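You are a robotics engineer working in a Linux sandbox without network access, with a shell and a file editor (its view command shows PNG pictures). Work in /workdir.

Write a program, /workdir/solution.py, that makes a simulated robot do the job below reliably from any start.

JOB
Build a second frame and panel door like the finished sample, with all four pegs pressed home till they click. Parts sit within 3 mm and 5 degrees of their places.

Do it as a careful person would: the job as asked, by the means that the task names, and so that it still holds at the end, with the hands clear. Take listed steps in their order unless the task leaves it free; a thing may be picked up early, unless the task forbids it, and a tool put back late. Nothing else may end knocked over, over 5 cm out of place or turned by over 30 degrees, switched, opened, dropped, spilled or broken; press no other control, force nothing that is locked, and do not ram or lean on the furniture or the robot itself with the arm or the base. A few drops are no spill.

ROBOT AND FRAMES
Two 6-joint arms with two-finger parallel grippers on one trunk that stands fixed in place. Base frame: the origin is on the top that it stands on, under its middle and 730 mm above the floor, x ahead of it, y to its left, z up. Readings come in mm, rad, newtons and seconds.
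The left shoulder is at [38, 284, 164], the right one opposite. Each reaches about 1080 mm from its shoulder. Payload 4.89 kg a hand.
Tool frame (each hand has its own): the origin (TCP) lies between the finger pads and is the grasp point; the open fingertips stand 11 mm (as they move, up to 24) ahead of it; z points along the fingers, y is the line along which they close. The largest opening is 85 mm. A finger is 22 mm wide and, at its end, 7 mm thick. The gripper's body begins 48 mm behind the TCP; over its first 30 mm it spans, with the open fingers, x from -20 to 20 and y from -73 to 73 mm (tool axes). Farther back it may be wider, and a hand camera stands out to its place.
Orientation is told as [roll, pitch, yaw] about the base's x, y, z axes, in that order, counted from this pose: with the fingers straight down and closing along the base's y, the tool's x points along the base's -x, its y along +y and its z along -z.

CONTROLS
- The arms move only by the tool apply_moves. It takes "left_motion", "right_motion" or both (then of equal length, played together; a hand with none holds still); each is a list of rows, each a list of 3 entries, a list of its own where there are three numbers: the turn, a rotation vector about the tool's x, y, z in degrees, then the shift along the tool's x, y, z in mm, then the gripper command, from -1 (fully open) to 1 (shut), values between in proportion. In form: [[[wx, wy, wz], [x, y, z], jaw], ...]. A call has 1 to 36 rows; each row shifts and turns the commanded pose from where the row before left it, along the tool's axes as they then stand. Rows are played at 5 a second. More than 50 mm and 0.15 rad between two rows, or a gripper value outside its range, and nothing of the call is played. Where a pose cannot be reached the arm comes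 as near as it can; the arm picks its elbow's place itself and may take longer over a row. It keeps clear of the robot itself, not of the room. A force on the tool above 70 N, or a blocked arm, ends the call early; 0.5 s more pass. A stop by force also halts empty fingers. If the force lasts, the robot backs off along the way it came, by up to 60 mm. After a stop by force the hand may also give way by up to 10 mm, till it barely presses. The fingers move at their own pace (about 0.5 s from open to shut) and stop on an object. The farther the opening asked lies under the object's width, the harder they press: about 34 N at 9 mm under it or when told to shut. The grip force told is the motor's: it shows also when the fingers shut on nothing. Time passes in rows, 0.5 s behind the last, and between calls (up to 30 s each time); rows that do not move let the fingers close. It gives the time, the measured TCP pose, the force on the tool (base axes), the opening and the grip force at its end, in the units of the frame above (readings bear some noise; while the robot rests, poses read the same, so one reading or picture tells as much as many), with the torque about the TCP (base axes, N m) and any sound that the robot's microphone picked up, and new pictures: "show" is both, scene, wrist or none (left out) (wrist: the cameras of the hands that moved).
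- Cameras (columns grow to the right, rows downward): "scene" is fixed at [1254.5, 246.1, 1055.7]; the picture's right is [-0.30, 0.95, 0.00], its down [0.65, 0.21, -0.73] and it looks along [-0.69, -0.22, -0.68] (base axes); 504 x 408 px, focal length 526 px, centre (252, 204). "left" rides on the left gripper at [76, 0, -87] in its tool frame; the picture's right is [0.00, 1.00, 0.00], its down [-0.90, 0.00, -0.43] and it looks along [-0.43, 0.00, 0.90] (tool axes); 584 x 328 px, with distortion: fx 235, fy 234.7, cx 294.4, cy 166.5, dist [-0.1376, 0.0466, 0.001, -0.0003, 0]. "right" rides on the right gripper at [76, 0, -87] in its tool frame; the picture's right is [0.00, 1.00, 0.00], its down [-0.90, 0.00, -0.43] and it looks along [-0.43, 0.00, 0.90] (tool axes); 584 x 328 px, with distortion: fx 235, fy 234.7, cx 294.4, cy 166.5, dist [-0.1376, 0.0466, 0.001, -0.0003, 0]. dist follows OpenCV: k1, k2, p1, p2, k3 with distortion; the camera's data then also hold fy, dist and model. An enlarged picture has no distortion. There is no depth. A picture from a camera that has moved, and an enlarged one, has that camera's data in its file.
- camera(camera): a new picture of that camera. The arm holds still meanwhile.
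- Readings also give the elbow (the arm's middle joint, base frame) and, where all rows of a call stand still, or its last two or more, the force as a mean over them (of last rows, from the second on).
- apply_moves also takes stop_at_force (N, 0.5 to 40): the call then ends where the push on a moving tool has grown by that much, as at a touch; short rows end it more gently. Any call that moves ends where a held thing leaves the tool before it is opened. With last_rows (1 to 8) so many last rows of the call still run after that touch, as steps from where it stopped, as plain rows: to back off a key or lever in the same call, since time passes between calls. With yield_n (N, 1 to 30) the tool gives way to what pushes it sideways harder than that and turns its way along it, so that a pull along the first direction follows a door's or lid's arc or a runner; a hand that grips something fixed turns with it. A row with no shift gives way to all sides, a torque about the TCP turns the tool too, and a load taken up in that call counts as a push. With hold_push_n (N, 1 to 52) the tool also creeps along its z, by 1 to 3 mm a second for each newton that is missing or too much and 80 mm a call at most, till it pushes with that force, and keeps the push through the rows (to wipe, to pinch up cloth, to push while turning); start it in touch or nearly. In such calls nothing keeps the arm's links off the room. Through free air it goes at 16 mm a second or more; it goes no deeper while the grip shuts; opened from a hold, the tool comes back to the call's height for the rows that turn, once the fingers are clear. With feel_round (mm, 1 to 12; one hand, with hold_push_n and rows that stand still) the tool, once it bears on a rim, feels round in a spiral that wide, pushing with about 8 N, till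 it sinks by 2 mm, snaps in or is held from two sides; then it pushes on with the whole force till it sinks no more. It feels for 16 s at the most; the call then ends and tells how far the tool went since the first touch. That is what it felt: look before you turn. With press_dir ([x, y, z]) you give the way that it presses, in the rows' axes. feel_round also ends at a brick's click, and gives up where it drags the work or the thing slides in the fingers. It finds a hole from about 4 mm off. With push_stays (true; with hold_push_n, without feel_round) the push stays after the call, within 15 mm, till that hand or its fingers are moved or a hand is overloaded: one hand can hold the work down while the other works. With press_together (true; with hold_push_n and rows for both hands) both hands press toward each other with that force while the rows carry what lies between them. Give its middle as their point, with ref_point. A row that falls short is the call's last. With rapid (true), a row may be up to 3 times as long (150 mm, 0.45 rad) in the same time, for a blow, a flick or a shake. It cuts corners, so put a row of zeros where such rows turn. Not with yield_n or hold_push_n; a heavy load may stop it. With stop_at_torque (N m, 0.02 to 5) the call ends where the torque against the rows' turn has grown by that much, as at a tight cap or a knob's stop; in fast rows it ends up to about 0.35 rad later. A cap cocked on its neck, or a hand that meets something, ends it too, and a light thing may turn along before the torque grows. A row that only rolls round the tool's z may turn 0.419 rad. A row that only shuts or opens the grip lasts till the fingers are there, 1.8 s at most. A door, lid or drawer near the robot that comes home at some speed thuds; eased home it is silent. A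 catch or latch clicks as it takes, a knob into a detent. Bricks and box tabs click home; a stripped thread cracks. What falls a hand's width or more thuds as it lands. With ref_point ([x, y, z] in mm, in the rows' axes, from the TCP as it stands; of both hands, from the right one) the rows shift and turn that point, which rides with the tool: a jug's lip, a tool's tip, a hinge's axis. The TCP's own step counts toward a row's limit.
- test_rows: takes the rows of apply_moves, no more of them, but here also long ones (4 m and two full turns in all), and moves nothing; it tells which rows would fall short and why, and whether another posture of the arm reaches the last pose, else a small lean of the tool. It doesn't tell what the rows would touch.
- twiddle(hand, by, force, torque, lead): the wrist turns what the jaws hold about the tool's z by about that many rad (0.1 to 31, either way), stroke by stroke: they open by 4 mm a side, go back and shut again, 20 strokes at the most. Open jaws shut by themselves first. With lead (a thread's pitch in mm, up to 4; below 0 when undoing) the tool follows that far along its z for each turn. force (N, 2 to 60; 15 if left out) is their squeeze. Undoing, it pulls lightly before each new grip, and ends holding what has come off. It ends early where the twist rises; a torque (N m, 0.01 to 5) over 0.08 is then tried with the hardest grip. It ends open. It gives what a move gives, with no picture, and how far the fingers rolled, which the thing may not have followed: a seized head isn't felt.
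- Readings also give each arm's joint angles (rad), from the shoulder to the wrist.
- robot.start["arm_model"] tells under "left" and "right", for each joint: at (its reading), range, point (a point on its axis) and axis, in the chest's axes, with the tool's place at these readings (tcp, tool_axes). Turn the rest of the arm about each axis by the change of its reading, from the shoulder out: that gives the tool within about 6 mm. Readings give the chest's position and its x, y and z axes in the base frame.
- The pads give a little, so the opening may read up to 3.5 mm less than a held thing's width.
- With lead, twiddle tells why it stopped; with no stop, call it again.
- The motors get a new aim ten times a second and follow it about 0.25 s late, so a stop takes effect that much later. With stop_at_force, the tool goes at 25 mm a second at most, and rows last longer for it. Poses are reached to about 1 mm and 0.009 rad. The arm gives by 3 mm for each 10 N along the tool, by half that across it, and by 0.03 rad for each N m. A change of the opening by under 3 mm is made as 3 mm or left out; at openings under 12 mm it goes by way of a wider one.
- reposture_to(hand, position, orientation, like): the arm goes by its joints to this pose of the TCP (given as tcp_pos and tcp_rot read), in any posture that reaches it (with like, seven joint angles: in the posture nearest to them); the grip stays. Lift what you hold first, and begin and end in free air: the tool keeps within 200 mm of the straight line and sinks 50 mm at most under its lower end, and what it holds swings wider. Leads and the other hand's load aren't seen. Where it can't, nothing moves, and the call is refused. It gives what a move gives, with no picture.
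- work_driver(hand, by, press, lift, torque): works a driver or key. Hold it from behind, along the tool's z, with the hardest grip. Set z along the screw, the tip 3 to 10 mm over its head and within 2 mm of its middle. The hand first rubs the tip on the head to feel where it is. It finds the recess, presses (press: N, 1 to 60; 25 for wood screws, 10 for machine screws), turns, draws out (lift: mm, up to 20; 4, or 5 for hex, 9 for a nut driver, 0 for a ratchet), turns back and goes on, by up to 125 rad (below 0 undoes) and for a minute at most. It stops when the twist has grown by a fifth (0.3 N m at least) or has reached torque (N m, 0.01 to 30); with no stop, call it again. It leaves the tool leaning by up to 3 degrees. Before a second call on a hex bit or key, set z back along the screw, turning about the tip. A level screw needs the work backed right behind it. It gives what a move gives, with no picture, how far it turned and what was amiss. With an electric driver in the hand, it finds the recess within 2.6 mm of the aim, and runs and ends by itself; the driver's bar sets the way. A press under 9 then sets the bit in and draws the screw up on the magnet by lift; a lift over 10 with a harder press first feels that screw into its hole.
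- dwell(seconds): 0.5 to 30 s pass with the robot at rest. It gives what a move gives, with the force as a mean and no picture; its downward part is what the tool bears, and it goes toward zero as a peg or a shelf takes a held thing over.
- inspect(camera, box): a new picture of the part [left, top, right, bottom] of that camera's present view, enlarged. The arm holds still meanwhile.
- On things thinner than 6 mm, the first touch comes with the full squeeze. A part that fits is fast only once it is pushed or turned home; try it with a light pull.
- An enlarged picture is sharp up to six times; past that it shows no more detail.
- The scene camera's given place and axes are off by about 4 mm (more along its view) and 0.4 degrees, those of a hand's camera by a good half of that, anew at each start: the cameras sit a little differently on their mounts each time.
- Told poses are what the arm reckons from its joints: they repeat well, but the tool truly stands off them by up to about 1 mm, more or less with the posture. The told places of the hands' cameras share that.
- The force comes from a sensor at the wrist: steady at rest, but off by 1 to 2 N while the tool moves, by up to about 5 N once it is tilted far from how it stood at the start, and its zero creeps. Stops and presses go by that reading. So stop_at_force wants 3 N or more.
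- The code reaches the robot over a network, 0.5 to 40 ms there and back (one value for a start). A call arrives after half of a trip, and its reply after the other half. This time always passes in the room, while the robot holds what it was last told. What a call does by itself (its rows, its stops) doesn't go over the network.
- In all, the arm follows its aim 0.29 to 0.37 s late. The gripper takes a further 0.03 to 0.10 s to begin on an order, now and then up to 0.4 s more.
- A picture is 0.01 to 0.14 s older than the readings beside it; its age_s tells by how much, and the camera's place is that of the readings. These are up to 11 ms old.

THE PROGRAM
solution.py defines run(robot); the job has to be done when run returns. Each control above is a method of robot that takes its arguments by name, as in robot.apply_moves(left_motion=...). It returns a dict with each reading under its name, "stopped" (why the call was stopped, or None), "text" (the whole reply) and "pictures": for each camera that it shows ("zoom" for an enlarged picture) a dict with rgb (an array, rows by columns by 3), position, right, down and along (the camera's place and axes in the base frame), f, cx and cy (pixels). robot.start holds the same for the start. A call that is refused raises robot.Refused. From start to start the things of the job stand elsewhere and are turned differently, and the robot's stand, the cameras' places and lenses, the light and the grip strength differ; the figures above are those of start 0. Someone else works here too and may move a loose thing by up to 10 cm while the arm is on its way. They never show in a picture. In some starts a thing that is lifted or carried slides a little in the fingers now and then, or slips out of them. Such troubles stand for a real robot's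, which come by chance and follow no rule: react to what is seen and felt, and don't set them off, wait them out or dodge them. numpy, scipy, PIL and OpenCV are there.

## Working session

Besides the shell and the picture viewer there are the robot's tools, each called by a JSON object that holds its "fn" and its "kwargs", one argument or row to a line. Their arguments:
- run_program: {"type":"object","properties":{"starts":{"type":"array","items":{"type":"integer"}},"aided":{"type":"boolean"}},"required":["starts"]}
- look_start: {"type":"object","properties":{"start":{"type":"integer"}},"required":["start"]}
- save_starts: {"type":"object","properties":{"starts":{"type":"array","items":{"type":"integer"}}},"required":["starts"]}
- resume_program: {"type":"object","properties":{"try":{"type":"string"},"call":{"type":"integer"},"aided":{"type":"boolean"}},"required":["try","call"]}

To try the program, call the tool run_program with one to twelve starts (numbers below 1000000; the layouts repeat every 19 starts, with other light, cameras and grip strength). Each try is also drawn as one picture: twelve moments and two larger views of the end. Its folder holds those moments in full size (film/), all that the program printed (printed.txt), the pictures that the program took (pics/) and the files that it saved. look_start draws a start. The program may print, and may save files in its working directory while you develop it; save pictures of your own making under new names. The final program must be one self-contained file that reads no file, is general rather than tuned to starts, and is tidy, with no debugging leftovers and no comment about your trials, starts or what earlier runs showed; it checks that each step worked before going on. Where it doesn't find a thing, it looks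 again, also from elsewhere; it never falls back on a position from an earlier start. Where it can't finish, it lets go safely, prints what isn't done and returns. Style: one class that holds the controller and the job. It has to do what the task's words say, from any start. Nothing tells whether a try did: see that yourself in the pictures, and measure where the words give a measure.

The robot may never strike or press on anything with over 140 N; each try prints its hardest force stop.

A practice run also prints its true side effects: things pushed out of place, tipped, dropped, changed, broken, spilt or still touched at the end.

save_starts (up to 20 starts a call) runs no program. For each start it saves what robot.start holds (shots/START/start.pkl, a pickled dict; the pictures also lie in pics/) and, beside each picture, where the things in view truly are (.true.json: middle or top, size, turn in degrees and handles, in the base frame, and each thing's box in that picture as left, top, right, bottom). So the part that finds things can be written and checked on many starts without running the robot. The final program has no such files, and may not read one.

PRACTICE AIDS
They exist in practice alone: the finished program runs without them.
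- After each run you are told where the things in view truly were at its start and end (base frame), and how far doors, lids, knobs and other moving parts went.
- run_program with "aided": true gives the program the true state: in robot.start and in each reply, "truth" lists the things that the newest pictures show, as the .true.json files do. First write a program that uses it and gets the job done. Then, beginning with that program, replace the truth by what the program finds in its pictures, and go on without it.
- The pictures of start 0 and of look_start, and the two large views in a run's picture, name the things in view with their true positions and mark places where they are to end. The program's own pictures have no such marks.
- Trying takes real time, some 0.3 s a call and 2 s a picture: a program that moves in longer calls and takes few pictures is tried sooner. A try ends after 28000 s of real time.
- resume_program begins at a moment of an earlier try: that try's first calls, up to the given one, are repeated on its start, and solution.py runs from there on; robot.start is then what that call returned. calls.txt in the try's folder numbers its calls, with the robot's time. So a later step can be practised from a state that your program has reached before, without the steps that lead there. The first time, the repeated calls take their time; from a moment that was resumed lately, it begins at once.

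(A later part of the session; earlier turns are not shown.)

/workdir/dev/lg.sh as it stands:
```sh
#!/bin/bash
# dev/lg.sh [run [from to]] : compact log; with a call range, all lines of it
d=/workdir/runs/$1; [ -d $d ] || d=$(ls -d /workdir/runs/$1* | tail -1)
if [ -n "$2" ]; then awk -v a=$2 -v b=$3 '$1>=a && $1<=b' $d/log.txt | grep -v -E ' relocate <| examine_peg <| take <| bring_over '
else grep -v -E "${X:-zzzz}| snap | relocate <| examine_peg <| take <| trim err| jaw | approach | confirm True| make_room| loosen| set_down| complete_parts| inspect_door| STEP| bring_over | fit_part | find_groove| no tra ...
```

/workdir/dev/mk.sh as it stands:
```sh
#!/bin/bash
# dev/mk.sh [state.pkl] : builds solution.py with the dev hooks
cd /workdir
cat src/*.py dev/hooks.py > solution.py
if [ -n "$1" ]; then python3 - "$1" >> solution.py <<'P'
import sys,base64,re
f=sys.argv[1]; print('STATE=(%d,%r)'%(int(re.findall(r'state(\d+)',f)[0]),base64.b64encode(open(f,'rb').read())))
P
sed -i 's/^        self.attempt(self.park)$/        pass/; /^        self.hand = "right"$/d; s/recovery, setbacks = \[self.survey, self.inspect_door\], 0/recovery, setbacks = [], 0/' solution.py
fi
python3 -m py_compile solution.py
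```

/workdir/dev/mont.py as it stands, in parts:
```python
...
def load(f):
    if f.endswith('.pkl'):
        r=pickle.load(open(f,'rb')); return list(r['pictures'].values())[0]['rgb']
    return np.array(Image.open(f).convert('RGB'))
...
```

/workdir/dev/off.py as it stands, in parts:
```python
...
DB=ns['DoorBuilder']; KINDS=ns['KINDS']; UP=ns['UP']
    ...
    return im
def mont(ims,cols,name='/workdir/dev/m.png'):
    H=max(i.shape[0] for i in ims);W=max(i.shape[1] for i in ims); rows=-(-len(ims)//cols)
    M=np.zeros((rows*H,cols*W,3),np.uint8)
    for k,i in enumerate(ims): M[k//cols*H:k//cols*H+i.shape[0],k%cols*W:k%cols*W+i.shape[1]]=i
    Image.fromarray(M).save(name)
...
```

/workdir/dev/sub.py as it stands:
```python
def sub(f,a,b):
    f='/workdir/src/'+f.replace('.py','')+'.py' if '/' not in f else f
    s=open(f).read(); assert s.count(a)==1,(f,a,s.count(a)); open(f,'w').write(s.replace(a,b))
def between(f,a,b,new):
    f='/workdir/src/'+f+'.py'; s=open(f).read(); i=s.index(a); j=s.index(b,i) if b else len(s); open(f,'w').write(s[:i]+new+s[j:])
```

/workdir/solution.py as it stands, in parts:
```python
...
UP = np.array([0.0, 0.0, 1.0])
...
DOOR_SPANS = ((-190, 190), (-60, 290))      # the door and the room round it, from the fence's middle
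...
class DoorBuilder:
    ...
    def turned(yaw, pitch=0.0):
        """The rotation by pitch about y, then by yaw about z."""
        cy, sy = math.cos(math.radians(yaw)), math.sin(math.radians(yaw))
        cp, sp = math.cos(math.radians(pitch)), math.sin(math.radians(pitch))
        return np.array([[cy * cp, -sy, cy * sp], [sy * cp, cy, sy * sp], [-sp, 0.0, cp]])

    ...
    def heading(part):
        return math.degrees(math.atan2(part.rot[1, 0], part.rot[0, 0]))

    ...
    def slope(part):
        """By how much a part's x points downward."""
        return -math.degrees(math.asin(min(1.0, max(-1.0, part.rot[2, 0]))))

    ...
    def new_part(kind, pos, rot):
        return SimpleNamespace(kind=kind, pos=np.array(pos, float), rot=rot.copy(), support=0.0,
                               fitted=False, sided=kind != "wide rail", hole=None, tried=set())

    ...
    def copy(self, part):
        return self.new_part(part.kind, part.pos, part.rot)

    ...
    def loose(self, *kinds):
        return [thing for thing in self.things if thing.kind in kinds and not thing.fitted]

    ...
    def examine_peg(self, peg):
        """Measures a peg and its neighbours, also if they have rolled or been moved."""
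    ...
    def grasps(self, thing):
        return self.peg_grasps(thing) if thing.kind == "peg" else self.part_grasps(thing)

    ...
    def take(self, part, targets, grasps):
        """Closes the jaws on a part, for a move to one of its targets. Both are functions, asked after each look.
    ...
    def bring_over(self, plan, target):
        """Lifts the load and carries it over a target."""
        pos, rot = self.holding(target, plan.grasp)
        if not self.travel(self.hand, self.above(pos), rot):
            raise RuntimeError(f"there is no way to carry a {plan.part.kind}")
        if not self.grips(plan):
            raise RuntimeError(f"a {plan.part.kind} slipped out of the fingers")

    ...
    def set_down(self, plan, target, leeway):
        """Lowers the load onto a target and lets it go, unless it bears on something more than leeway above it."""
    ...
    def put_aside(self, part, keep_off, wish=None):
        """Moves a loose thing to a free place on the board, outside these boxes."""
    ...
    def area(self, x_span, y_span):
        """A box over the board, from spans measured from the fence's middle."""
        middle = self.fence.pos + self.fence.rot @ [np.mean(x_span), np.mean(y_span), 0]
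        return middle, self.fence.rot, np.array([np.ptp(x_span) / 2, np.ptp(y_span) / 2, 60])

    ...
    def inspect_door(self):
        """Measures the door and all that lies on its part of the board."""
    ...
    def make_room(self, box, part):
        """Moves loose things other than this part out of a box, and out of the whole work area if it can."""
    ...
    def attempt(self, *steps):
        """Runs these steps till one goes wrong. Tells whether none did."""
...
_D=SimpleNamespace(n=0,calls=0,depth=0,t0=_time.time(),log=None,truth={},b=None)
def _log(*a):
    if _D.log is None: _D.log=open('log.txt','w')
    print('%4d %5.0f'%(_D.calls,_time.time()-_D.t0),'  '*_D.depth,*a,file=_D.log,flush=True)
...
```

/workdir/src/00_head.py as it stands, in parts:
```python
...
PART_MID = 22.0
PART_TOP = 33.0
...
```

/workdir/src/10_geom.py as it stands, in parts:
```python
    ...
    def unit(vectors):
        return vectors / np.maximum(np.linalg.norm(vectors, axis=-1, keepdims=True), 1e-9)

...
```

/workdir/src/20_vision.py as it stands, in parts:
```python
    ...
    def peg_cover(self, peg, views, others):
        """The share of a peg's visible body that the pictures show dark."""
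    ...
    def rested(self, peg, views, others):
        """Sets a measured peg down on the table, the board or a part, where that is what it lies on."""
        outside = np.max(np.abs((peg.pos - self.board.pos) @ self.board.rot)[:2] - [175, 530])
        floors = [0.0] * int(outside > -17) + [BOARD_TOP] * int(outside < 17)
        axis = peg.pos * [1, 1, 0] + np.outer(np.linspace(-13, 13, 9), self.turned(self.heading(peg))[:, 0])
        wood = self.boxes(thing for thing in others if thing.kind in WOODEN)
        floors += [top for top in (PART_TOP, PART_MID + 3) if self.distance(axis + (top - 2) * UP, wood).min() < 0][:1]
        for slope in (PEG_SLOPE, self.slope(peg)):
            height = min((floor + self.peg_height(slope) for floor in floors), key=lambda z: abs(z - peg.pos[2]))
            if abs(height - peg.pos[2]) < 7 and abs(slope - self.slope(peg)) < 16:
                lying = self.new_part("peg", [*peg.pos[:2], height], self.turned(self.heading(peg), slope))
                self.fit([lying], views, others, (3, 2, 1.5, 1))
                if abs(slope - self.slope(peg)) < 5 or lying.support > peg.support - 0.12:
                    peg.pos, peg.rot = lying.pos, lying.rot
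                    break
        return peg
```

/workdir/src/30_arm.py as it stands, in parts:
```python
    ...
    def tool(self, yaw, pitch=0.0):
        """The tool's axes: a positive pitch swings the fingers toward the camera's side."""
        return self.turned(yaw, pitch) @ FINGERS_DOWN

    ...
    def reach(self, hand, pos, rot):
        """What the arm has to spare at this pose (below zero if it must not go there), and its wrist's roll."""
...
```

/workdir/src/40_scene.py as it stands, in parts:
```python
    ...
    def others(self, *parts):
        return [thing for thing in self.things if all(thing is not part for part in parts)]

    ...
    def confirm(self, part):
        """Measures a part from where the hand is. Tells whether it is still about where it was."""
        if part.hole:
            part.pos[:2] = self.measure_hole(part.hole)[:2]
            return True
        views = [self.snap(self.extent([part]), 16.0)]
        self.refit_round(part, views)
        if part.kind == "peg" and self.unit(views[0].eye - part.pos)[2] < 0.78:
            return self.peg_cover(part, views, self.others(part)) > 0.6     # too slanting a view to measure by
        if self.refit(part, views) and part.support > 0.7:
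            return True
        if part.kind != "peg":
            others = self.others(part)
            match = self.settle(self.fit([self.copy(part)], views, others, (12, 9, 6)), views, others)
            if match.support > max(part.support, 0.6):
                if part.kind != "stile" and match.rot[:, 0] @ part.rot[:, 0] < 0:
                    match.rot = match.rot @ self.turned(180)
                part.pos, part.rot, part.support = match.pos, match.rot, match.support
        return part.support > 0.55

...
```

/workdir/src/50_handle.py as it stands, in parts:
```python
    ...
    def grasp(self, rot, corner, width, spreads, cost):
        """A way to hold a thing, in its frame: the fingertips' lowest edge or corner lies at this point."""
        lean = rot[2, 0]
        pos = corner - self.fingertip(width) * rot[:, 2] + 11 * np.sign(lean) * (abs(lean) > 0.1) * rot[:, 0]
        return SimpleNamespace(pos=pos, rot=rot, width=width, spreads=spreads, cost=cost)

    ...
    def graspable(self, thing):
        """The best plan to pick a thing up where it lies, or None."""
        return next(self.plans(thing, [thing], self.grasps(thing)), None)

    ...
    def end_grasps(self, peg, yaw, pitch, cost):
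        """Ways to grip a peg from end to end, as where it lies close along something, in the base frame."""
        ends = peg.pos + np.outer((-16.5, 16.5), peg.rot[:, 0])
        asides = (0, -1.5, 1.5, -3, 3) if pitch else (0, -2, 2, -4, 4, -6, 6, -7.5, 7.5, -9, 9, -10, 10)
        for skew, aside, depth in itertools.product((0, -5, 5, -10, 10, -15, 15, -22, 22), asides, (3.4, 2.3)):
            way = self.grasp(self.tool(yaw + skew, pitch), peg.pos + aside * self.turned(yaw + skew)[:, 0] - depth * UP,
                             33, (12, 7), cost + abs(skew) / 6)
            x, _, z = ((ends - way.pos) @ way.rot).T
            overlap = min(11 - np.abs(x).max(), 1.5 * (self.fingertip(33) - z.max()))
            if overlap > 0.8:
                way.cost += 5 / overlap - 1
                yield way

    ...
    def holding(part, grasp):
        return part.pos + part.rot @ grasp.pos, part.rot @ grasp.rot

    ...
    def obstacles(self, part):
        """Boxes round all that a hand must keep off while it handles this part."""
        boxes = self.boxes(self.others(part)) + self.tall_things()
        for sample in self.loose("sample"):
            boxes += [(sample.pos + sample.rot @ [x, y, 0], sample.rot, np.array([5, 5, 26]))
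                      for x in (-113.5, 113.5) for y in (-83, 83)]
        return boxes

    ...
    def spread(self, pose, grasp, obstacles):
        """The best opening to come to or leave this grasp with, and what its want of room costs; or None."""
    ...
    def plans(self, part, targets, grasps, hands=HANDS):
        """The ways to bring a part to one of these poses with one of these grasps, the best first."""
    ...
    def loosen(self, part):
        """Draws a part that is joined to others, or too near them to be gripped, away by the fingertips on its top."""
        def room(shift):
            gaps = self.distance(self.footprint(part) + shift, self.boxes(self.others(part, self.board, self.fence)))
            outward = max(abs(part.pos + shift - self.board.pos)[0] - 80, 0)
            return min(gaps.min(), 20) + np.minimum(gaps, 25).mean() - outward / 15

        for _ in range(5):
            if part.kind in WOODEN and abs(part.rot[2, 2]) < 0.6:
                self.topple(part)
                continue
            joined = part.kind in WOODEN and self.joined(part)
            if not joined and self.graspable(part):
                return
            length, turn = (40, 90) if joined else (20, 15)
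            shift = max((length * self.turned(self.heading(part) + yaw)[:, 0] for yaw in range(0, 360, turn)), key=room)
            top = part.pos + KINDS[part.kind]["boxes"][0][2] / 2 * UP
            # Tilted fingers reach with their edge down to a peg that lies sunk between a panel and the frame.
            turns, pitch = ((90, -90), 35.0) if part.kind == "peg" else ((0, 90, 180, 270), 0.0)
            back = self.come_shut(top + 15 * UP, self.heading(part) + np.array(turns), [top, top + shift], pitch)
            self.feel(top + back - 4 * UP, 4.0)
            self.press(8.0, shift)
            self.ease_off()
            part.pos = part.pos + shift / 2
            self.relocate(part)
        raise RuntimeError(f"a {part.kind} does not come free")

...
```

```bash
cd /workdir; W=170 dev/lg.sh 051_start81 940 1050 | head -40; wc -l runs/051_start81/calls.txt runs/050_start81/calls.txt; sed -n '1p;258,263p' runs/050_start81/calls.txt | cut -c1-100; grep -E "^(950|951|952|953|954) " runs/05[01]_start81/calls.txt
```

```text
953 === STEP, state saved
953 make_room ([359.1 73.8 13.5] R(0.0,-180.0) [136.0 113.5 60.0]) None
953 put_aside <peg 260.7 124.8 29.8 y95.2 t3.0 s0.67> (([359.1 134.8 13.5] R(0.0,-180.0) [165.0 202.5 60.0]) ([359.1 73.8 13.5] R(0.0,-180.0) [136.0 113.5 60.0]))
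955 robot: ['hardest press of base, trunk or arm so far: 83 N']
955 !! the arm fell short
955 put_aside <peg 260.7 124.8 29.8 y95.2 t3.0 s0.67> (([359.1 73.8 13.5] R(0.0,-180.0) [136.0 113.5 60.0]) ([359.1 73.8 13.5] R(0.0,-180.0) [136.0 113.5 60.0]))
956 robot: ['hardest press of base, trunk or arm so far: 83 N']
958 robot: ['hardest press of base, trunk or arm so far: 83 N']
959 snap 1 right eye [209.1 120.7 207.8] f941
961 robot: ['hardest press of base, trunk or arm so far: 83 N']
962 snap 2 right eye [314.4 130.0 207.2] f785
964 robot: ['hardest press of base, trunk or arm so far: 83 N']
965 snap 3 right eye [183.9 116.7 292.7] f412
967 robot: ['hardest press of base, trunk or arm so far: 83 N']
968 snap 4 right eye [339.5 131.6 292.3] f364
968 examined <peg 223.8 -72.0 20.9 y92.0 t-20.8 s0.82> d[2.8 3.0 5.9] y-175
968 carry <peg 223.8 -72.0 20.9 y92.0 t-20.8 s0.82> (<peg 317.4 -115.6 21.4 y-179.8 t-20.8>)
970 robot: ['hardest press of base, trunk or arm so far: 83 N']
970 approach <plan right g[0.4 0.0 19.4] w10 wide24 rel24 c1.5> [224.1 -78.5 95.0] R(-88.0,-0.0)
971 snap 5 right eye [221.7 -1.8 185.5] f918
971 confirm True <peg 222.9 -72.3 20.9 y92.2 t-20.8 s0.72> d[1.9 2.7 5.9] y-175
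972 robot: ['hardest press of base, trunk or arm so far: 83 N']
973 snap 6 right eye [220.8 -1.5 168.3] f856
973 confirm True <peg 222.4 -72.4 20.9 y93.7 t-20.8 s0.72> d[1.4 2.6 5.9] y-175
974 robot: ['hardest press of base, trunk or arm so far: 83 N']
975 robot: ['hardest press of base, trunk or arm so far: 83 N']
976 robot: ['hardest press of base, trunk or arm so far: 83 N']
976 trim err [0.5 -0.2 -0.6] 0.47
977 robot: ['hardest press of base, trunk or arm so far: 83 N']
977 feel [222.8 -78.9 39.2] 5 ok [0.6 -0.1 -0.7] F [-0.7 1.2 0.6]
978 robot: ['hardest press of base, trunk or arm so far: 83 N']
978 jaw 0.00 10.1 F [-0.5, 0.9, 0.8]
979 robot: ['hardest press of base, trunk or arm so far: 83 N']
981 robot: ['hardest press of base, trunk or arm so far: 83 N']
981 set_down <plan right g[0.4 0.0 19.4] w10 wide24 rel24 c1.5> <peg 317.4 -115.6 21.4 y-179.8 t-20.8> 9.00
982 robot: ['hardest press of base, trunk or arm so far: 83 N']
983 robot: ['hardest press of base, trunk or arm so far: 83 N']
983 feel [323.9 -115.6 40.0] 5 ok [0.3 -0.1 -0.4] F [-0.7 1.2 0.6]
984 robot: ['hardest press of base, trunk or arm so far: 83 N']
984 jaw 24.00 24.2 F [-0.6, 0.9, 0.8]
 1043 runs/051_start81/calls.txt
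 1636 runs/050_start81/calls.txt
 2679 total
1 0.0 s test_rows
258 305.8 s test_rows
259 307.2 s apply_moves
260 307.2 s inspect
261 308.2 s dwell
262 308.4 s test_rows
263 310.2 s apply_moves
runs/050_start81/calls.txt:950 1147.2 s test_rows
runs/050_start81/calls.txt:951 1149.0 s apply_moves
runs/050_start81/calls.txt:952 1149.1 s inspect
runs/050_start81/calls.txt:953 1149.2 s test_rows
runs/050_start81/calls.txt:954 1151.0 s apply_moves
runs/051_start81/calls.txt:950 1138.7 s test_rows
runs/051_start81/calls.txt:951 1140.5 s apply_moves
runs/051_start81/calls.txt:952 1140.6 s inspect
runs/051_start81/calls.txt:953 1141.6 s dwell
runs/051_start81/calls.txt:954 1141.6 s test_rows
```

```bash
cd /workdir; rm -f runs/05[01]_*/v*.pkl; for d in runs/048_*; do echo $d $(grep -c '!!' $d/log.txt) $(grep -m1 -B3 'stand_peg' $d/log.txt | grep STEP | cut -c1-5) $(ls $d/state* | wc -l); done; grep -n "def beside" -A5 src/10_geom.py; grep -n "def new_part" -A6 src/10_geom.py
```

```text
runs/048_start69 0 410 11
runs/048_start70 1 485 12
runs/048_start71 0 425 11
runs/048_start72 1 500 12
runs/048_start73 0 400 11
runs/048_start74 4 757 15
runs/048_start75 0 499 11
runs/048_start88 1 441 11
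runs/048_start89 0 479 11
runs/048_start90 2 537 13
runs/048_start91 0 456 11
runs/048_start92 0 11
47:    def beside(self, datum, kind, x, y, yaw):
48-        """A flat part whose place and heading are given in the frame of another."""
49-        return self.part_at(kind, datum.pos + datum.rot @ [x, y, 0], self.heading(datum) + yaw)
50-
51-    def copy(self, part):
52-        return self.new_part(part.kind, part.pos, part.rot)
39:    def new_part(kind, pos, rot):
40-        return SimpleNamespace(kind=kind, pos=np.array(pos, float), rot=rot.copy(), support=0.0,
41-                               fitted=False, sided=kind != "wide rail", hole=None, tried=set())
42-
43-    def part_at(self, kind, xy, yaw):
44-        """A part of this kind lying flat on the board."""
45-        return self.new_part(kind, [xy[0], xy[1], KINDS[kind]["mid"]], self.turned(yaw))
```

```bash
cd /workdir; cat > dev/gutter.py <<'E'

def _main(b):
    st=b.door["first stile"]
    spots=[(-85.75,141,90),(85.75,41,90),(41,155.2,180),(-62,27.8,0)]
    for (x,y,yaw),peg in zip(spots,list(b.loose("peg"))):
        b.examine_peg(peg)
        if abs(b.slope(peg))>45: continue
        t=b.new_part("peg",st.pos+st.rot@[x,y,0]+16.5*UP,b.turned(b.heading(st)+yaw,3))
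        plan=b.take(peg,lambda:[t],lambda:[g for g in b.grasps(peg) if g.width==10 and abs((peg.rot@g.rot)[2,2])>.99])
        b.bring_over(plan,t); b.set_down(plan,t,99); peg.pos[2]=29.5
    _log('=== PLACED')
    for _ in range(3):
        b.inspect_door(); _log('=== truth',[t for t in _D.pt if 'peg' in str(t)[:60]][:0])
        if b.attempt(lambda:b.make_room(b.area((-136, 136), (8, 235)), None)): break
    _log('=== CLEARED')
    b.attempt(b.next_step)
E
dev/mk.sh runs/048_start69/state0410.pkl; cat dev/gutter.py >> solution.py; echo "MAXCALLS=410+420" >> solution.py
```

```text
(no output)
```

{"fn": "resume_program", "kwargs": {
  "try": "048_start69",
  "call": 410,
  "aided": true
}}

```text
start 69: the program ran to its end; ended at 554 s after 9 calls; force stops 0; side effects: none; picture: runs/052_start69/film.png
truly, at the start (base frame, mm): door stile middle [348.0, 498.0, 22.0], turned -90.0 degrees; narrow door rail middle [454.0, 63.0, 22.0], turned -170.0 degrees; wide door rail middle [416.0, -154.0, 22.0], turned -107.0 degrees; wide door rail middle [324.0, -172.0, 22.0], turned -90.0 degrees; raised panel middle [432.0, 362.0, 22.0], turned -147.0 degrees; raised panel middle [230.0, 271.0, 22.0], turned 13.0 degrees; dark peg middle [267.0, -147.0, 15.0], turned -8.0 degrees; door stile middle [348.0, -18.0, 22.0], turned 90.0 degrees; panel door parts board middle [360.0, 0.0, 8.0], turned 90.0 degrees; peg block middle [232.0, -172.0, 20.0], turned 90.0 degrees; turned knob middle [225.0, 662.0, 193.0], turned 90.0 degrees; finished sample door middle [348.0, -408.0, 29.0], turned 90.0 degrees; split spindle middle [236.0, 585.0, 82.0], turned 90.0 degrees
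truly, at the end (base frame, mm): door stile middle [347.0, 165.0, 22.0], turned -90.0 degrees; narrow door rail middle [347.0, 73.0, 22.0], turned 90.0 degrees; wide door rail middle [461.0, 73.0, 22.0], turned 90.0 degrees; wide door rail middle [234.0, 73.0, 22.0], turned -90.0 degrees; raised panel middle [402.0, 73.0, 22.0], turned -90.0 degrees; raised panel middle [292.0, 73.0, 22.0], turned 90.0 degrees; dark peg middle [194.0, -104.0, 15.0], turned 166.0 degrees; dark peg middle [261.0, -275.0, 15.0], turned -114.0 degrees; dark peg middle [195.0, -207.0, 15.0], turned -176.0 degrees; dark peg middle [267.0, -147.0, 15.0], turned -8.0 degrees; door stile middle [347.0, -18.0, 22.0], turned 90.0 degrees; peg block middle [232.0, -172.0, 20.0], turned 90.0 degrees; finished sample door middle [348.0, -408.0, 29.0], turned 90.0 degrees; panel door parts board middle [360.0, 0.0, 8.0], turned 90.0 degrees
Traceback (most recent call last):
  File "solution.py", line 2225, in run
    _main(b)
    ~~~~~^^^
  File "solution.py", line 2239, in _main
    plan=b.take(peg,lambda:[t],lambda:[g for g in b.grasps(peg) if g.width==10 and abs((peg.rot@g.rot)[2,2])>.99])
  File "solution.py", line 2158, in w
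    try: r=fn(self,*a,**k)
           ~~^^^^^^^^^^^^^
  File "solution.py", line 1444, in take
    plan = self.approach(part, targets(), grasps())
  File "solution.py", line 2158, in w
    try: r=fn(self,*a,**k)
           ~~^^^^^^^^^^^^^
  File "solution.py", line 1433, in approach
    raise RuntimeError(f"there is no way to take a {part.kind}")
RuntimeError: there is no way to take a peg

real 394 s, calls 419, pics 2
```

```bash
cd /workdir; cat > dev/gutter.py <<'E'

def _main(b):
    st=b.door["first stile"]
    spots=[(-85.75,141,90),(85.75,41,90),(41,155.2,180),(-62,27.8,0)]
    def drop(peg,x,y,yaw):
        b.examine_peg(peg)
        ts=[b.new_part("peg",st.pos+st.rot@[x,y,0]+20*UP,b.turned(b.heading(st)+yaw+e,3)) for e in (0,180)]
        plan=b.take(peg,lambda:ts,lambda:[g for g in b.grasps(peg) if g.width==10])
        b.bring_over(plan,plan.target); t=b.copy(plan.target); t.pos[2]-=4; b.set_down(plan,t,99); peg.pos[2]=29.5
    for s,peg in zip(spots,list(b.loose("peg"))):
        b.attempt(lambda:drop(peg,*s))
    _log('=== PLACED')
    for _ in range(3):
        b.inspect_door()
        if b.attempt(lambda:b.make_room(b.area((-136, 136), (8, 235)), None)): break
    _log('=== CLEARED')
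    b.attempt(b.next_step)
E
dev/mk.sh runs/048_start69/state0410.pkl; cat dev/gutter.py >> solution.py; echo "MAXCALLS=410+420" >> solution.py; python3 -m py_compile solution.py && echo built
```

```text
built
```

{"fn": "resume_program", "kwargs": {
  "try": "048_start69",
  "call": 410,
  "aided": true
}}

```text
start 69: the program ran to its end; ended at 1120 s after 421 calls; force stops 0; side effects: none; picture: runs/053_start69/film.png
truly, at the start (base frame, mm): door stile middle [348.0, 498.0, 22.0], turned -90.0 degrees; narrow door rail middle [454.0, 63.0, 22.0], turned -170.0 degrees; wide door rail middle [416.0, -154.0, 22.0], turned -107.0 degrees; wide door rail middle [324.0, -172.0, 22.0], turned -90.0 degrees; raised panel middle [432.0, 362.0, 22.0], turned -147.0 degrees; raised panel middle [230.0, 271.0, 22.0], turned 13.0 degrees; dark peg middle [267.0, -147.0, 15.0], turned -8.0 degrees; door stile middle [348.0, -18.0, 22.0], turned 90.0 degrees; panel door parts board middle [360.0, 0.0, 8.0], turned 90.0 degrees; peg block middle [232.0, -172.0, 20.0], turned 90.0 degrees; turned knob middle [225.0, 662.0, 193.0], turned 90.0 degrees; finished sample door middle [348.0, -408.0, 29.0], turned 90.0 degrees; split spindle middle [236.0, 585.0, 82.0], turned 90.0 degrees
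truly, at the end (base frame, mm): door stile middle [350.0, 168.0, 22.0], turned -90.0 degrees; narrow door rail middle [352.0, 75.0, 22.0], turned 91.0 degrees; wide door rail middle [466.0, 76.0, 22.0], turned 92.0 degrees; wide door rail middle [239.0, 75.0, 22.0], turned -88.0 degrees; raised panel middle [408.0, 75.0, 22.0], turned -88.0 degrees; raised panel middle [296.0, 76.0, 22.0], turned 92.0 degrees; dark peg middle [313.0, 12.0, 29.0], turned 86.0 degrees; dark peg middle [261.0, -275.0, 15.0], turned -114.0 degrees; dark peg middle [195.0, -207.0, 15.0], turned -176.0 degrees; dark peg middle [267.0, -147.0, 15.0], turned -8.0 degrees; door stile middle [354.0, -18.0, 22.0], turned 90.0 degrees; panel door parts board middle [360.0, 0.0, 8.0], turned 90.0 degrees; peg block middle [232.0, -172.0, 20.0], turned 90.0 degrees; finished sample door middle [348.0, -408.0, 29.0], turned 90.0 degrees
Setback: there is no way to take a peg
Setback: there is no way to take a peg
Setback: there is no way to take a peg
^^^^^^^^^^^^^^^^^^^^^^^^^^^^^^^^^
  File "solution.py", line 849, in move
    self.follow(self.between(start, (pos, start[1] if rot is None else rot), step))
    ~~~~~~~~~~~^^^^^^^^^^^^^^^^^^^^^^^^^^^^^^^^^^^^^^^^^^^^^^^^^^^^^^^^^^^^^^^^^^^^
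  File "solution.py", line 838, in follow
    if not self.play(poses):
           ~~~~~~~~~^^^^^^^
  File "solution.py", line 830, in play
    self.send(rows[first:first + 36], **options)
    ~~~~~~~~~^^^^^^^^^^^^^^^^^^^^^^^^^^^^^^^^^^^
  File "solution.py", line 820, in send
    self.reply = self.robot.apply_moves(**{f"{self.hand}_motion": rows}, **options)
                 ~~~~~~~~~~~~~~~~~~~~~~^^^^^^^^^^^^^^^^^^^^^^^^^^^^^^^^^^^^^^^^^^^^
  File "solution.py", line 2209, in call
    if _D.calls>globals().get('MAXCALLS',1e9): raise KeyError('max calls')
                                               ^^^^^^^^^^^^^^^^^^^^^^^^^^^
KeyError: 'max calls'

real 579 s, calls 831, pics 84
```

```bash
cd /workdir; W=150 dev/lg.sh 053_start69 410 700 | grep -v -E "snap|robot: \[\]$|relocated|trim|confirm" | head -70
```

```text
411 park
419 examined <peg 195.7 -207.3 15.8 y107.4 t3.0 s1.00> d[0.7 -0.3 0.8] y-176
419 !! there is no way to take a peg
425 examined <peg 261.0 -275.3 15.8 y169.8 t3.0 s1.00> d[0.0 -0.3 0.8] y-114
425 !! there is no way to take a peg
431 examined <peg 266.6 -146.6 15.8 y68.0 t3.0 s1.00> d[-0.4 0.4 0.8] y-8
431 !! there is no way to take a peg
437 examined <peg 193.8 -104.2 15.8 y89.8 t3.0 s0.81> d[-0.2 -0.2 0.8] y166
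439 approach <plan left g[17.9 0.0 21.9] w10 wide18 rel24 c8.1> [193.9 -85.3 95.0] R(-90.2,-0.0)
445 feel [194.2 -85.1 36.7] 5 ok [0.2 0.6 0.3] F [-0.1 0.5 0.1]
446 jaw 0.00 8.0 F [-0.2, 0.8, 0.3]
449 set_down <plan left g[17.9 0.0 21.9] w10 wide18 rel24 c8.1> <peg 284.4 9.2 38.0 y-179.9 t3.0> 99
451 feel [265.4 9.1 59.3] 5 ok [1.3 0.3 -0.1] F [0.0 0.3 0.1]
452 jaw 24.00 23.6 F [0.3, 0.4, 0.2]
453 === PLACED
453 inspect_door
456 door first :<stile 346.9 -18.0 y0.0 s0.94>d[-0.1 0.0 0.0] y90 far ra:[-0.4 0.1] near r:[-0.1 0.8] middle:[-0.3 0.2] near p:[-0.8 0.7] far pa:[-0.7
456 make_room ([359.7 74.6 13.5] R(-0.0,180.0) [136.0 113.5 60.0]) None
456 put_aside <peg 284.4 9.2 29.5 y-179.9 t3.0 s0.97> (([359.7 135.6 13.5] R(-0.0,180.0) [165.0 202.5 60.0]) ([359.7 74.6 13.5] R(-0.0,180.0) [136.0 1
462 examined <peg 286.4 9.2 29.8 y-179.0 t3.0 s0.92> d[0.4 0.2 -3.2] y-137 t84
462 loosen <peg 286.4 9.2 29.8 y-179.0 t3.0 s0.92>
462 carry <peg 286.4 9.2 29.8 y-179.0 t3.0 s0.92> (<peg 340.8 -125.1 16.3 y-179.9 t3.0>)
464 approach <plan left g[-0.7 5.7 22.9] w33 wide40 rel45 c17.9> [286.0 3.5 97.6] R(-94.0,35.0)
470 feel [286.1 3.5 52.6] 5 STOP [-0.2 -0.0 2.9] F [-1.3 1.7 1.4]
477 examined <peg 286.0 9.4 29.8 y-179.4 t3.0 s0.92> d[-0.0 0.4 0.8] y-103
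477 !! there is no way to take a peg
477 put_aside <peg 286.0 9.4 29.8 y-179.4 t3.0 s0.92> (([359.7 74.6 13.5] R(-0.0,180.0) [136.0 113.5 60.0]) ([359.7 74.6 13.5] R(-0.0,180.0) [136.0 11
483 examined <peg 286.1 9.4 29.8 y-178.5 t3.0 s0.84> d[0.1 0.4 0.8] y-103
483 loosen <peg 286.1 9.4 29.8 y-178.5 t3.0 s0.84>
487 feel [286.2 4.7 56.7] 4 STOP [0.3 -0.2 2.7] F [-1.9 1.7 2.6]
488 robot: [] 8.0 58.9
496 examined <peg 302.9 9.3 29.8 y-179.7 t3.0 s0.90> d[0.9 0.3 0.8] y-103
500 feel [303.0 4.6 56.7] 4 STOP [0.1 0.4 2.9] F [-0.6 1.5 3.3]
501 robot: [] 8.0 56.5
509 examined <peg 300.0 9.8 29.8 y179.3 t3.0 s0.88> d[1.0 -0.2 0.8] y-105
513 feel [299.9 5.1 56.7] 4 STOP [0.2 0.1 3.1] F [-1.3 1.5 2.7]
514 robot: [] 8.0 57.2
522 examined <peg 299.2 9.8 29.8 y179.4 t3.0 s0.88> d[0.2 -0.2 0.8] y103
526 feel [299.1 5.1 56.7] 4 STOP [-0.0 -0.7 2.4] F [-1.4 1.2 0.7]
527 robot: [] 8.0 54.9
535 examined <peg 299.8 9.8 29.8 y179.4 t3.0 s0.82> d[0.8 -1.2 0.8] y100
539 feel [299.7 5.1 56.7] 4 STOP [-0.5 -1.0 2.7] F [-1.0 1.4 1.6]
540 robot: [] 8.0 54.8
548 examined <peg 297.7 10.0 31.2 y178.0 t10.0 s0.84> d[-0.3 -1.0 2.2] y98
548 !! a peg does not come free
548 put_aside <peg 297.7 10.0 31.2 y178.0 t10.0 s0.84> (([359.7 135.6 13.5] R(-0.0,180.0) [165.0 202.5 60.0]) ([359.7 74.6 13.5] R(-0.0,180.0) [136.0 
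554 examined <peg 297.7 9.9 31.0 y178.5 t8.7 s0.79> d[-0.3 -1.1 2.0] y98
554 loosen <peg 297.7 9.9 31.0 y178.5 t8.7 s0.79>
558 feel [297.6 5.2 57.9] 4 STOP [0.3 0.1 1.0] F [-1.2 1.3 0.7]
559 robot: [] 8.0 57.7
567 examined <peg 316.5 10.1 37.8 y179.9 t3.0 s0.80> d[0.5 -0.9 8.8] y103
567 carry <peg 316.5 10.1 37.8 y179.9 t3.0 s0.80> (<peg 340.8 -125.1 16.3 y-179.9 t3.0>)
569 approach <plan left g[-8.1 -0.0 20.7] w10 wide24 rel24 c0.8> [323.4 10.1 103.9] R(-0.1,-0.0)
576 examined <peg 316.1 10.7 28.8 y-177.4 t8.7 s0.84> d[0.1 -0.3 -0.2] y103
576 !! there is no way to take a peg
576 put_aside <peg 316.1 10.7 28.8 y-177.4 t8.7 s0.84> (([359.7 74.6 13.5] R(-0.0,180.0) [136.0 113.5 60.0]) ([359.7 74.6 13.5] R(-0.0,180.0) [136.0 1
582 examined <peg 316.0 10.8 29.5 y-177.7 t7.7 s0.89> d[0.0 -0.2 0.5] y103
582 loosen <peg 316.0 10.8 29.5 y-177.7 t7.7 s0.89>
586 feel [316.2 6.1 56.4] 4 STOP [-0.2 -0.4 2.3] F [-2.1 1.6 1.4]
587 robot: [] 8.0 56.4
595 examined <peg 315.8 10.8 30.7 y4.1 t12.8 s0.80> d[0.8 -0.2 1.7] y102
599 feel [316.2 6.1 57.6] 4 STOP [0.5 0.1 2.0] F [-0.9 1.8 2.3]
600 robot: [] 8.0 55.5
608 examined <peg 313.9 11.5 28.1 y178.3 t9.7 s0.78> d[-0.1 -0.5 -0.9] y100
612 feel [313.8 6.8 55.0] 4 STOP [-0.5 -0.0 3.4] F [-1.3 1.5 2.0]
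613 robot: [] 8.0 54.3
621 examined <peg 313.7 10.1 32.1 y179.7 t14.0 s0.88> d[-0.3 -0.9 3.1] y97
621 carry <peg 313.7 10.1 32.1 y179.7 t14.0 s0.88> (<peg 340.8 -115.1 18.6 y-179.9 t14.0>)
623 approach <plan left g[-24.3 0.0 21.3] w10 wide24 rel24 c4.0> [332.2 10.0 103.6] R(-0.3,-0.0)
630 examined <peg 313.6 11.4 29.8 y174.7 t3.0 s0.82> d[-0.4 0.4 0.8] y97
```

```bash
cd /workdir; rm -f runs/05[23]_*/v*.pkl; sed -n 54,74p src/10_geom.py; cat > /tmp/e.py <<'E'
import sys; sys.path.insert(0,'/workdir/dev')
from sub import *
sub('50_handle','''        asides = (0, -1.5, 1.5, -3, 3) if pitch''','''        if self.is_sunk(peg) and abs(pitch) > 30:
            yield self.grasp(self.tool(yaw, pitch), peg.pos - 0.5 * UP, 33, (12, 7), 20 - abs(pitch) / 4)
        asides = (0, -1.5, 1.5, -3, 3) if pitch''')
sub('50_handle','''            length, turn = (40, 90) if joined else (20, 15)
''','''            length, turn = (12, 180) if part.kind == "peg" else (40, 90) if joined else (20, 15)
''')
sub('40_scene','''        if part.kind == "peg" and self.unit(views[0].eye - part.pos)[2] < 0.78:
            return self.peg_cover(part, views, self.others(part)) > 0.6     # too slanting a view to measure by
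''','''        if part.kind == "peg" and (self.is_sunk(part) or self.unit(views[0].eye - part.pos)[2] < 0.78):
            return self.peg_cover(part, views, self.others(part)) > 0.6     # too poor a view to measure by
''')
sub('20_vision','''                if abs(slope - self.slope(peg)) < 5 or lying.support > peg.support - 0.12:
''','''                if abs(slope - self.slope(peg)) < 5 or lying.support > peg.support - 0.12 or self.is_sunk(lying):
''')
E
python3 /tmp/e.py; cat dev/off.py | head -30
```

```text
    @staticmethod
    def is_flat(part):
        return part.rot[2, 2] > 0.9998 and abs(part.pos[2] - KINDS[part.kind]["mid"]) < 2

    @staticmethod
    def is_raised(part):
        return part.kind in WOODEN and part.pos[2] > PART_MID + 4

    @staticmethod
    def boxes(parts):
        """(middle, axes, half sizes) of every box of these parts."""
        return [(p.pos, p.rot, np.array(size) / 2) for p in parts for size in KINDS[p.kind]["boxes"]]

    @staticmethod
    def corners(box):
        middle, rot, half = box
        return middle + (np.array(list(itertools.product((-1, 1), repeat=3))) * half) @ rot.T

    def extent(self, parts):
        return np.vstack([self.corners(box) for box in self.boxes(parts)])

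import pickle,numpy as np,cv2,glob,time,sys,math
from PIL import Image
ns={}
exec(compile(''.join(open(f).read() for f in sorted(glob.glob('/workdir/src/*.py'))),'all','exec'),ns)
DB=ns['DoorBuilder']; KINDS=ns['KINDS']; UP=ns['UP']
H=('left','right')
def blank():
    b=DB.__new__(DB); b.balance={h:np.zeros(3,np.float32) for h in H}; b.mount={h:np.zeros(6) for h in H}; b.edge_tables={}; b.bias={h:np.zeros(3) for h in H}
    return b
def draw(b,view,parts,sc=1,others=()):
    im=cv2.resize(np.clip(view.rgb,0,255).astype(np.uint8),None,fx=sc,fy=sc,interpolation=cv2.INTER_CUBIC)
    for p in parts:
        P,N,g,c,_=b.edge_hits(p,view,list(parts)+list(others),1.5)
        grain=np.linalg.norm(p.pos-view.eye)/view.f
        for q,gg,cc in zip(b.project(view,P),g,c):
            col=(0,255,0) if cc>.5 and abs(gg)<max(.6,1.3*grain) else (255,0,255)
            cv2.circle(im,tuple(int(round(x)) for x in (q+.5)*sc-.5),1,col,-1)
    m=cv2.resize(view.clear,None,fx=sc,fy=sc)==0; im[m]=im[m]//2+np.array([60,0,0],np.uint8)
    return im
def mont(ims,cols,name='/workdir/dev/m.png'):
    H=max(i.shape[0] for i in ims);W=max(i.shape[1] for i in ims); rows=-(-len(ims)//cols)
    M=np.zeros((rows*H,cols*W,3),np.uint8)
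    for k,i in enumerate(ims): M[k//cols*H:k//cols*H+i.shape[0],k%cols*W:k%cols*W+i.shape[1]]=i
    Image.fromarray(M).save(name)
NAME={'stile':'stile','wide rail':'wide','narrow rail':'narrow','panel':'raised','sample':'sample','block':'peg block','peg':'dark peg','board':'parts board'}
def survey(i):
    b=blank(); D=pickle.load(open(f'/workdir/dev/data/s{i}.pkl','rb'))
    return b,[b.make_view(d['hand'],d['pic'],*d['pose'],85) for d in D]
def loadv(run,n,b=None):
    d=pickle.load(open(f'/workdir/runs/{run}/v{n:03d}.pkl','rb'))
```

```bash
cd /workdir; cat > /tmp/e.py <<'E'
import sys; sys.path.insert(0,'/workdir/dev')
from sub import *
sub('10_geom','''    @staticmethod
    def boxes(parts):
''','''    def is_sunk(self, peg):
        """Whether a peg lies on a panel's tongue, as in the recess between the panel's field and the frame."""
        return PART_MID + 4 < peg.pos[2] < PART_TOP and abs(self.slope(peg)) < 20

    @staticmethod
    def boxes(parts):
''')
E
python3 /tmp/e.py; cat > /tmp/t.py <<'E'
import sys; sys.path.insert(0,'/workdir/dev')
from off import *
b=DB.__new__(DB); b.__dict__.update(pickle.load(open('/workdir/runs/048_start69/state0410.pkl','rb')))
st=b.door['first stile']
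for (x,y,yaw),peg in zip([(-85.75,141,90),(85.75,41,90),(41,155.2,180),(-62,27.8,0)],b.loose('peg')):
    ts=[b.new_part("peg",st.pos+st.rot@[x,y,0]+20*UP,b.turned(b.heading(st)+yaw+e,3)) for e in (0,180)]
    gs=[g for g in b.grasps(peg) if g.width==10]
    print(peg.pos.round(),ts[0].pos.round(),len(gs),bool(b.graspable(peg)),bool(next(b.plans(peg,ts,gs),None)),[max(b.reach(h,*b.holding(t,g))[0] for g in gs for t in ts) for h in H])
print([ (t.kind,t.pos.round().tolist()) for t in b.things])
peg=b.loose('peg')[0]
for x,y,yaw in [(-85.75,141,90),(-85.75,129,90),(85.75,53,90),(41,155.2,180),(53,155.2,180),(-62,27.8,0),(-50,27.8,0)]:
    peg.pos=st.pos+st.rot@[x,y,7.8]; peg.rot=b.turned(b.heading(st)+yaw,3); t=time.time(); p=b.graspable(peg)
    print(x,y,p and (p.hand,round(p.cost,1),p.grasp.pos.round(1),p.wide),round(time.time()-t,1))
E
python3 /tmp/t.py
```

```text
[ 194. -207.   16.] [260. 122.  42.] 558 True False [np.float64(166.97560282442544), np.float64(176.20975463784129)]
[ 260. -275.   16.] [432.  23.  42.] 558 True False [np.float64(191.95458516297037), np.float64(192.9313151121131)]
[ 267. -147.   16.] [387. 137.  42.] 558 True False [np.float64(198.10188577666378), np.float64(194.0998656814586)]
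[ 192. -104.   16.] [284.   9.  42.] 558 True True [np.float64(188.8213468856767), np.float64(188.44299580791778)]
[('sample', [347.0, -408.0, 22.0]), ('block', [231.0, -172.0, 20.0]), ('stile', [346.0, 165.0, 22.0]), ('stile', [346.0, -19.0, 22.0]), ('wide rail', [460.0, 73.0, 22.0]), ('wide rail', [233.0, 73.0, 22.0]), ('narrow rail', [346.0, 73.0, 22.0]), ('panel', [291.0, 73.0, 22.0]), ('panel', [401.0, 73.0, 22.0]), ('board', [359.0, -0.0, 5.0]), ('fence', [360.0, -47.0, 14.0]), ('peg', [194.0, -207.0, 16.0]), ('peg', [260.0, -275.0, 16.0]), ('peg', [267.0, -147.0, 16.0]), ('peg', [192.0, -104.0, 16.0])]
-85.75 141 None 2.1
-85.75 129 ('right', np.float64(9.3), array([-1.2, -9.7, 23. ]), 45) 1.3
85.75 53 ('right', np.float64(10.0), array([-1.2, -9.7, 23. ]), 40) 1.4
41 155.2 None 2.0
53 155.2 ('right', 8.6, array([-1.2, -9.7, 23. ]), 45) 1.1
-62 27.8 ('right', np.float64(15.9), array([-1.2, -9.7, 23. ]), 40) 2.4
-50 27.8 ('right', np.float64(16.3), array([-1.2, -9.7, 23. ]), 40) 2.3
```

```bash
cd /workdir; cat > /tmp/t2.py <<'E'
import sys; sys.path.insert(0,'/workdir/dev')
from off import *
b=DB.__new__(DB); b.__dict__.update(pickle.load(open('/workdir/runs/048_start69/state0410.pkl','rb')))
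st=b.door['first stile']; print(b.hand,b.parked)
for (x,y,yaw),peg in zip([(-85.75,141,90),(85.75,41,90),(41,155.2,180)],b.loose('peg')):
    ts=[b.new_part("peg",st.pos+st.rot@[x,y,0]+20*UP,b.turned(b.heading(st)+yaw+e,3)) for e in (0,180)]
    gs=[g for g in b.grasps(peg) if g.width==10]; ob=b.obstacles(peg); p=b.graspable(peg)
    print(p.hand,p.grasp.width,p.grasp.pos.round(1),round(p.cost,1),'pick ok',sum(b.spread(b.holding(peg,g),g,ob) is not None for g in gs[::3]),'place ok',sum(b.spread(b.holding(ts[0],g),g,ob) is not None for g in gs[::3]))
E
python3 /tmp/t2.py
```

```text
right {'left'}
left 33 [-1.   6.  19.6] 6.9 pick ok 0 place ok 174
left 33 [-1.  -2.  19.6] 6.6 pick ok 0 place ok 174
right 33 [-0.5 -6.  19.6] 4.8 pick ok 0 place ok 174
```

```bash
cd /workdir; python3 - <<'E'
s=open('dev/gutter.py').read()
s=s.replace("        b.examine_peg(peg)\n","        b.put_aside(peg,[b.area(*DOOR_SPANS)],b.fence.pos+b.fence.rot@[30,-140,0]); b.examine_peg(peg)\n")
s=s.replace("(85.75,41,90),(41,155.2,180),(-62,27.8,0)","(85.75,70,90),(41,155.2,180),(-55,27.8,0)")
s=s.replace("    b.attempt(b.next_step)\n","    b.inspect_door()\n")
open('dev/gutter.py','w').write(s)
E
dev/mk.sh runs/048_start69/state0410.pkl; cat dev/gutter.py >> solution.py; echo "MAXCALLS=410+600" >> solution.py; python3 -m py_compile solution.py && echo built
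```

```text
built
```

{"fn": "resume_program", "kwargs": {
  "try": "048_start69",
  "call": 410,
  "aided": true
}}

```text
start 69: the program ran to its end; ended at 1268 s after 601 calls; force stops 0; side effects: none; picture: runs/054_start69/film.png
truly, at the start (base frame, mm): door stile middle [348.0, 498.0, 22.0], turned -90.0 degrees; narrow door rail middle [454.0, 63.0, 22.0], turned -170.0 degrees; wide door rail middle [416.0, -154.0, 22.0], turned -107.0 degrees; wide door rail middle [324.0, -172.0, 22.0], turned -90.0 degrees; raised panel middle [432.0, 362.0, 22.0], turned -147.0 degrees; raised panel middle [230.0, 271.0, 22.0], turned 13.0 degrees; dark peg middle [267.0, -147.0, 15.0], turned -8.0 degrees; door stile middle [348.0, -18.0, 22.0], turned 90.0 degrees; panel door parts board middle [360.0, 0.0, 8.0], turned 90.0 degrees; peg block middle [232.0, -172.0, 20.0], turned 90.0 degrees; turned knob middle [225.0, 662.0, 193.0], turned 90.0 degrees; finished sample door middle [348.0, -408.0, 29.0], turned 90.0 degrees; split spindle middle [236.0, 585.0, 82.0], turned 90.0 degrees
truly, at the end (base frame, mm): door stile middle [346.0, 174.0, 22.0], turned -89.0 degrees; narrow door rail middle [346.0, 74.0, 22.0], turned 90.0 degrees; wide door rail middle [460.0, 73.0, 22.0], turned 90.0 degrees; wide door rail middle [232.0, 76.0, 22.0], turned -90.0 degrees; raised panel middle [402.0, 75.0, 22.0], turned -90.0 degrees; raised panel middle [290.0, 81.0, 22.0], turned 90.0 degrees; dark peg middle [291.0, 17.0, 29.0], turned 101.0 degrees; dark peg middle [260.0, 131.0, 29.0], turned -16.0 degrees; dark peg middle [388.0, 144.0, 29.0], turned 108.0 degrees; door stile middle [346.0, -18.0, 22.0], turned 90.0 degrees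; panel door parts board middle [360.0, 0.0, 8.0], turned 90.0 degrees; peg block middle [232.0, -172.0, 20.0], turned 90.0 degrees
^^^^
  File "solution.py", line 1212, in examine_peg
    views = self.peg_views(peg, reach, height)
  File "solution.py", line 1188, in peg_views
    return [self.look(patch, sides[first], HANDS, 16.0), self.look(patch, sides[second], [self.hand], 16.0)]
            ~~~~~~~~~^^^^^^^^^^^^^^^^^^^^^^^^^^^^^^^^^^
  File "solution.py", line 981, in look
    return self.snap(points, border)
           ~~~~~~~~~^^^^^^^^^^^^^^^^
  File "solution.py", line 2164, in w
    try: r=fn(self,*a,**k)
           ~~^^^^^^^^^^^^^
  File "solution.py", line 961, in snap
    picture = self.robot.inspect(camera=hand, box=box)["pictures"]["zoom"]
              ~~~~~~~~~~~~~~~~~~^^^^^^^^^^^^^^^^^^^^^^
  File "solution.py", line 2215, in call
    if _D.calls>globals().get('MAXCALLS',1e9): raise KeyError('max calls')
                                               ^^^^^^^^^^^^^^^^^^^^^^^^^^^
KeyError: 'max calls'

real 694 s, calls 1011, pics 125
```

```bash
cd /workdir; r=$(ls runs | tail -1); n=$(grep PLACED runs/$r/log.txt | awk '{print $1}'); W=120 dev/lg.sh $r $n 2000 | grep -v -E "snap|robot: \[\]$|relocated|trim|confirm True|put_aside|carry|set_down|loosen|make_room" | head -60
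```

```text
623 === PLACED
623 inspect_door
626 door first :<stile 346.6 -17.6 y0.0 s0.94>d[-0.4 0.4 0.0] y90 far ra:[-0.7 0.4] near r:[-0.6 1.2] middle:[-0.7 0.4] 
632 examined <peg 261.6 123.1 29.8 y-91.2 t3.0 s0.91> d[0.6 0.1 0.8] y-14
636 feel [266.3 123.0 56.7] 4 STOP [-0.5 -1.4 1.8] F [0.2 0.5 1.3]
637 robot: [] 8.0 57.4
645 examined <peg 261.8 123.5 29.8 y-90.8 t3.0 s0.93> d[0.8 0.5 0.8] y-14
649 feel [266.5 123.4 56.7] 4 STOP [-0.4 -0.5 1.8] F [0.2 0.5 1.2]
650 robot: [] 8.0 57.3
658 examined <peg 261.5 124.1 29.8 y-90.5 t3.0 s0.96> d[-0.5 0.1 0.8] y-14
662 feel [266.2 124.1 56.7] 4 STOP [0.3 -0.6 1.5] F [0.3 0.2 2.0]
663 robot: [] 8.0 57.5
671 examined <peg 261.9 125.0 29.8 y-90.4 t3.0 s0.97> d[-0.1 0.0 0.8] y-14
675 feel [266.6 125.0 56.7] 4 STOP [0.1 0.2 3.3] F [-0.2 0.7 0.0]
676 robot: [] 8.0 57.6
684 examined <peg 261.8 125.9 29.8 y-89.6 t3.0 s0.98> d[-0.2 -0.1 0.8] y-13
688 feel [266.5 125.9 56.7] 4 STOP [1.0 -0.1 2.0] F [0.4 0.8 0.8]
689 robot: [] 8.0 56.4
697 examined <peg 261.1 124.1 29.8 y-92.6 t3.0 s0.84> d[0.1 0.1 0.8] y-17
697 !! a peg does not come free
703 examined <peg 261.3 124.0 29.8 y-91.9 t3.0 s0.84> d[0.3 -0.0 0.8] y-17
707 feel [266.0 123.8 56.7] 4 STOP [-0.3 -0.5 1.8] F [0.1 0.4 1.2]
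708 robot: [] 8.0 57.1
716 examined <peg 260.9 124.0 29.8 y83.2 t3.0 s0.87> d[-0.1 0.0 0.8] y-17
720 feel [265.6 123.4 56.7] 4 STOP [0.4 -0.6 2.3] F [0.5 0.8 1.8]
721 robot: [] 8.0 57.7
729 examined <peg 260.9 124.1 29.8 y83.6 t3.0 s0.87> d[0.9 0.1 0.8] y-17
733 feel [265.6 123.5 56.7] 4 STOP [1.4 0.1 2.9] F [0.3 0.9 1.2]
734 robot: [] 8.0 57.0
742 examined <peg 261.0 122.8 29.8 y85.1 t3.0 s0.86> d[1.0 -0.2 0.8] y-17
746 feel [265.6 122.4 56.7] 4 STOP [0.6 -0.1 3.0] F [0.3 0.7 1.4]
747 robot: [] 8.0 56.8
755 examined <peg 260.2 122.6 29.8 y-93.6 t3.0 s0.85> d[0.2 0.6 0.8] y-17
759 feel [264.9 122.3 56.7] 4 STOP [0.4 -0.2 2.1] F [0.3 0.7 1.1]
760 robot: [] 8.0 58.1
768 examined <peg 259.6 130.3 27.6 y84.7 t-4.9 s0.88> d[0.6 0.3 -1.4] y-15
768 !! a peg does not come free
774 examined <peg 432.4 48.8 29.8 y-86.9 t3.0 s0.92> d[0.4 -0.2 0.8] y-2
776 approach <plan left g[-1.2 9.7 23.0] w33 wide45 rel45 c9.3> [442.2 49.4 97.8] R(3.1,48.0)
783 feel [442.2 49.4 52.8] 5 ok [0.4 0.1 1.0] F [0.2 0.9 -0.1]
784 jaw 34.50 34.4 F [0.5, 1.0, -0.1]
785 jaw 21.00 21.2 F [1.4, 1.0, 4.8]
786 jaw 45.00 45.2 F [0.2, 0.5, -0.1]
793 examined <peg 432.0 43.7 29.8 y-93.9 t3.0 s0.85> d[1.0 -0.3 0.8] y-6
795 approach <plan left g[-1.2 -9.7 23.0] w33 wide45 rel45 c12.7> [422.2 44.4 97.8] R(176.1,48.0)
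802 feel [422.2 44.4 52.8] 5 ok [0.4 -0.1 0.8] F [-0.8 1.5 -0.6]
803 jaw 34.50 34.4 F [-0.8, 1.2, -0.7]
804 jaw 21.00 17.6 F [0.7, 3.4, 6.3]
805 jaw 45.00 45.2 F [-0.9, 1.3, 0.0]
812 examined <peg 431.4 37.4 29.8 y-93.6 t3.0 s0.92> d[0.4 -0.6 0.8] y-7
814 approach <plan left g[-1.2 -9.7 23.0] w33 wide45 rel45 c11.8> [421.7 38.0 97.8] R(176.4,48.0)
821 feel [421.7 38.0 52.8] 5 ok [0.1 0.1 0.1] F [-0.9 1.3 0.3]
822 jaw 34.50 34.4 F [-0.5, 1.4, 0.3]
823 jaw 21.00 17.6 F [-0.7, 4.8, 5.2]
824 jaw 45.00 45.2 F [-0.7, 1.3, -0.4]
831 examined <peg 432.3 30.5 29.8 y-89.4 t3.0 s0.78> d[0.3 -0.5 0.8] y-2
831 !! there is no way to take a peg
837 examined <peg 432.0 30.7 29.8 y-89.6 t3.0 s0.84> d[0.0 -0.3 0.8] y-2
841 feel [427.3 30.7 56.7] 4 ok [-0.0 -0.4 1.8] F [-1.0 -0.1 2.3]
842 robot: [] 8.0 58.0
```

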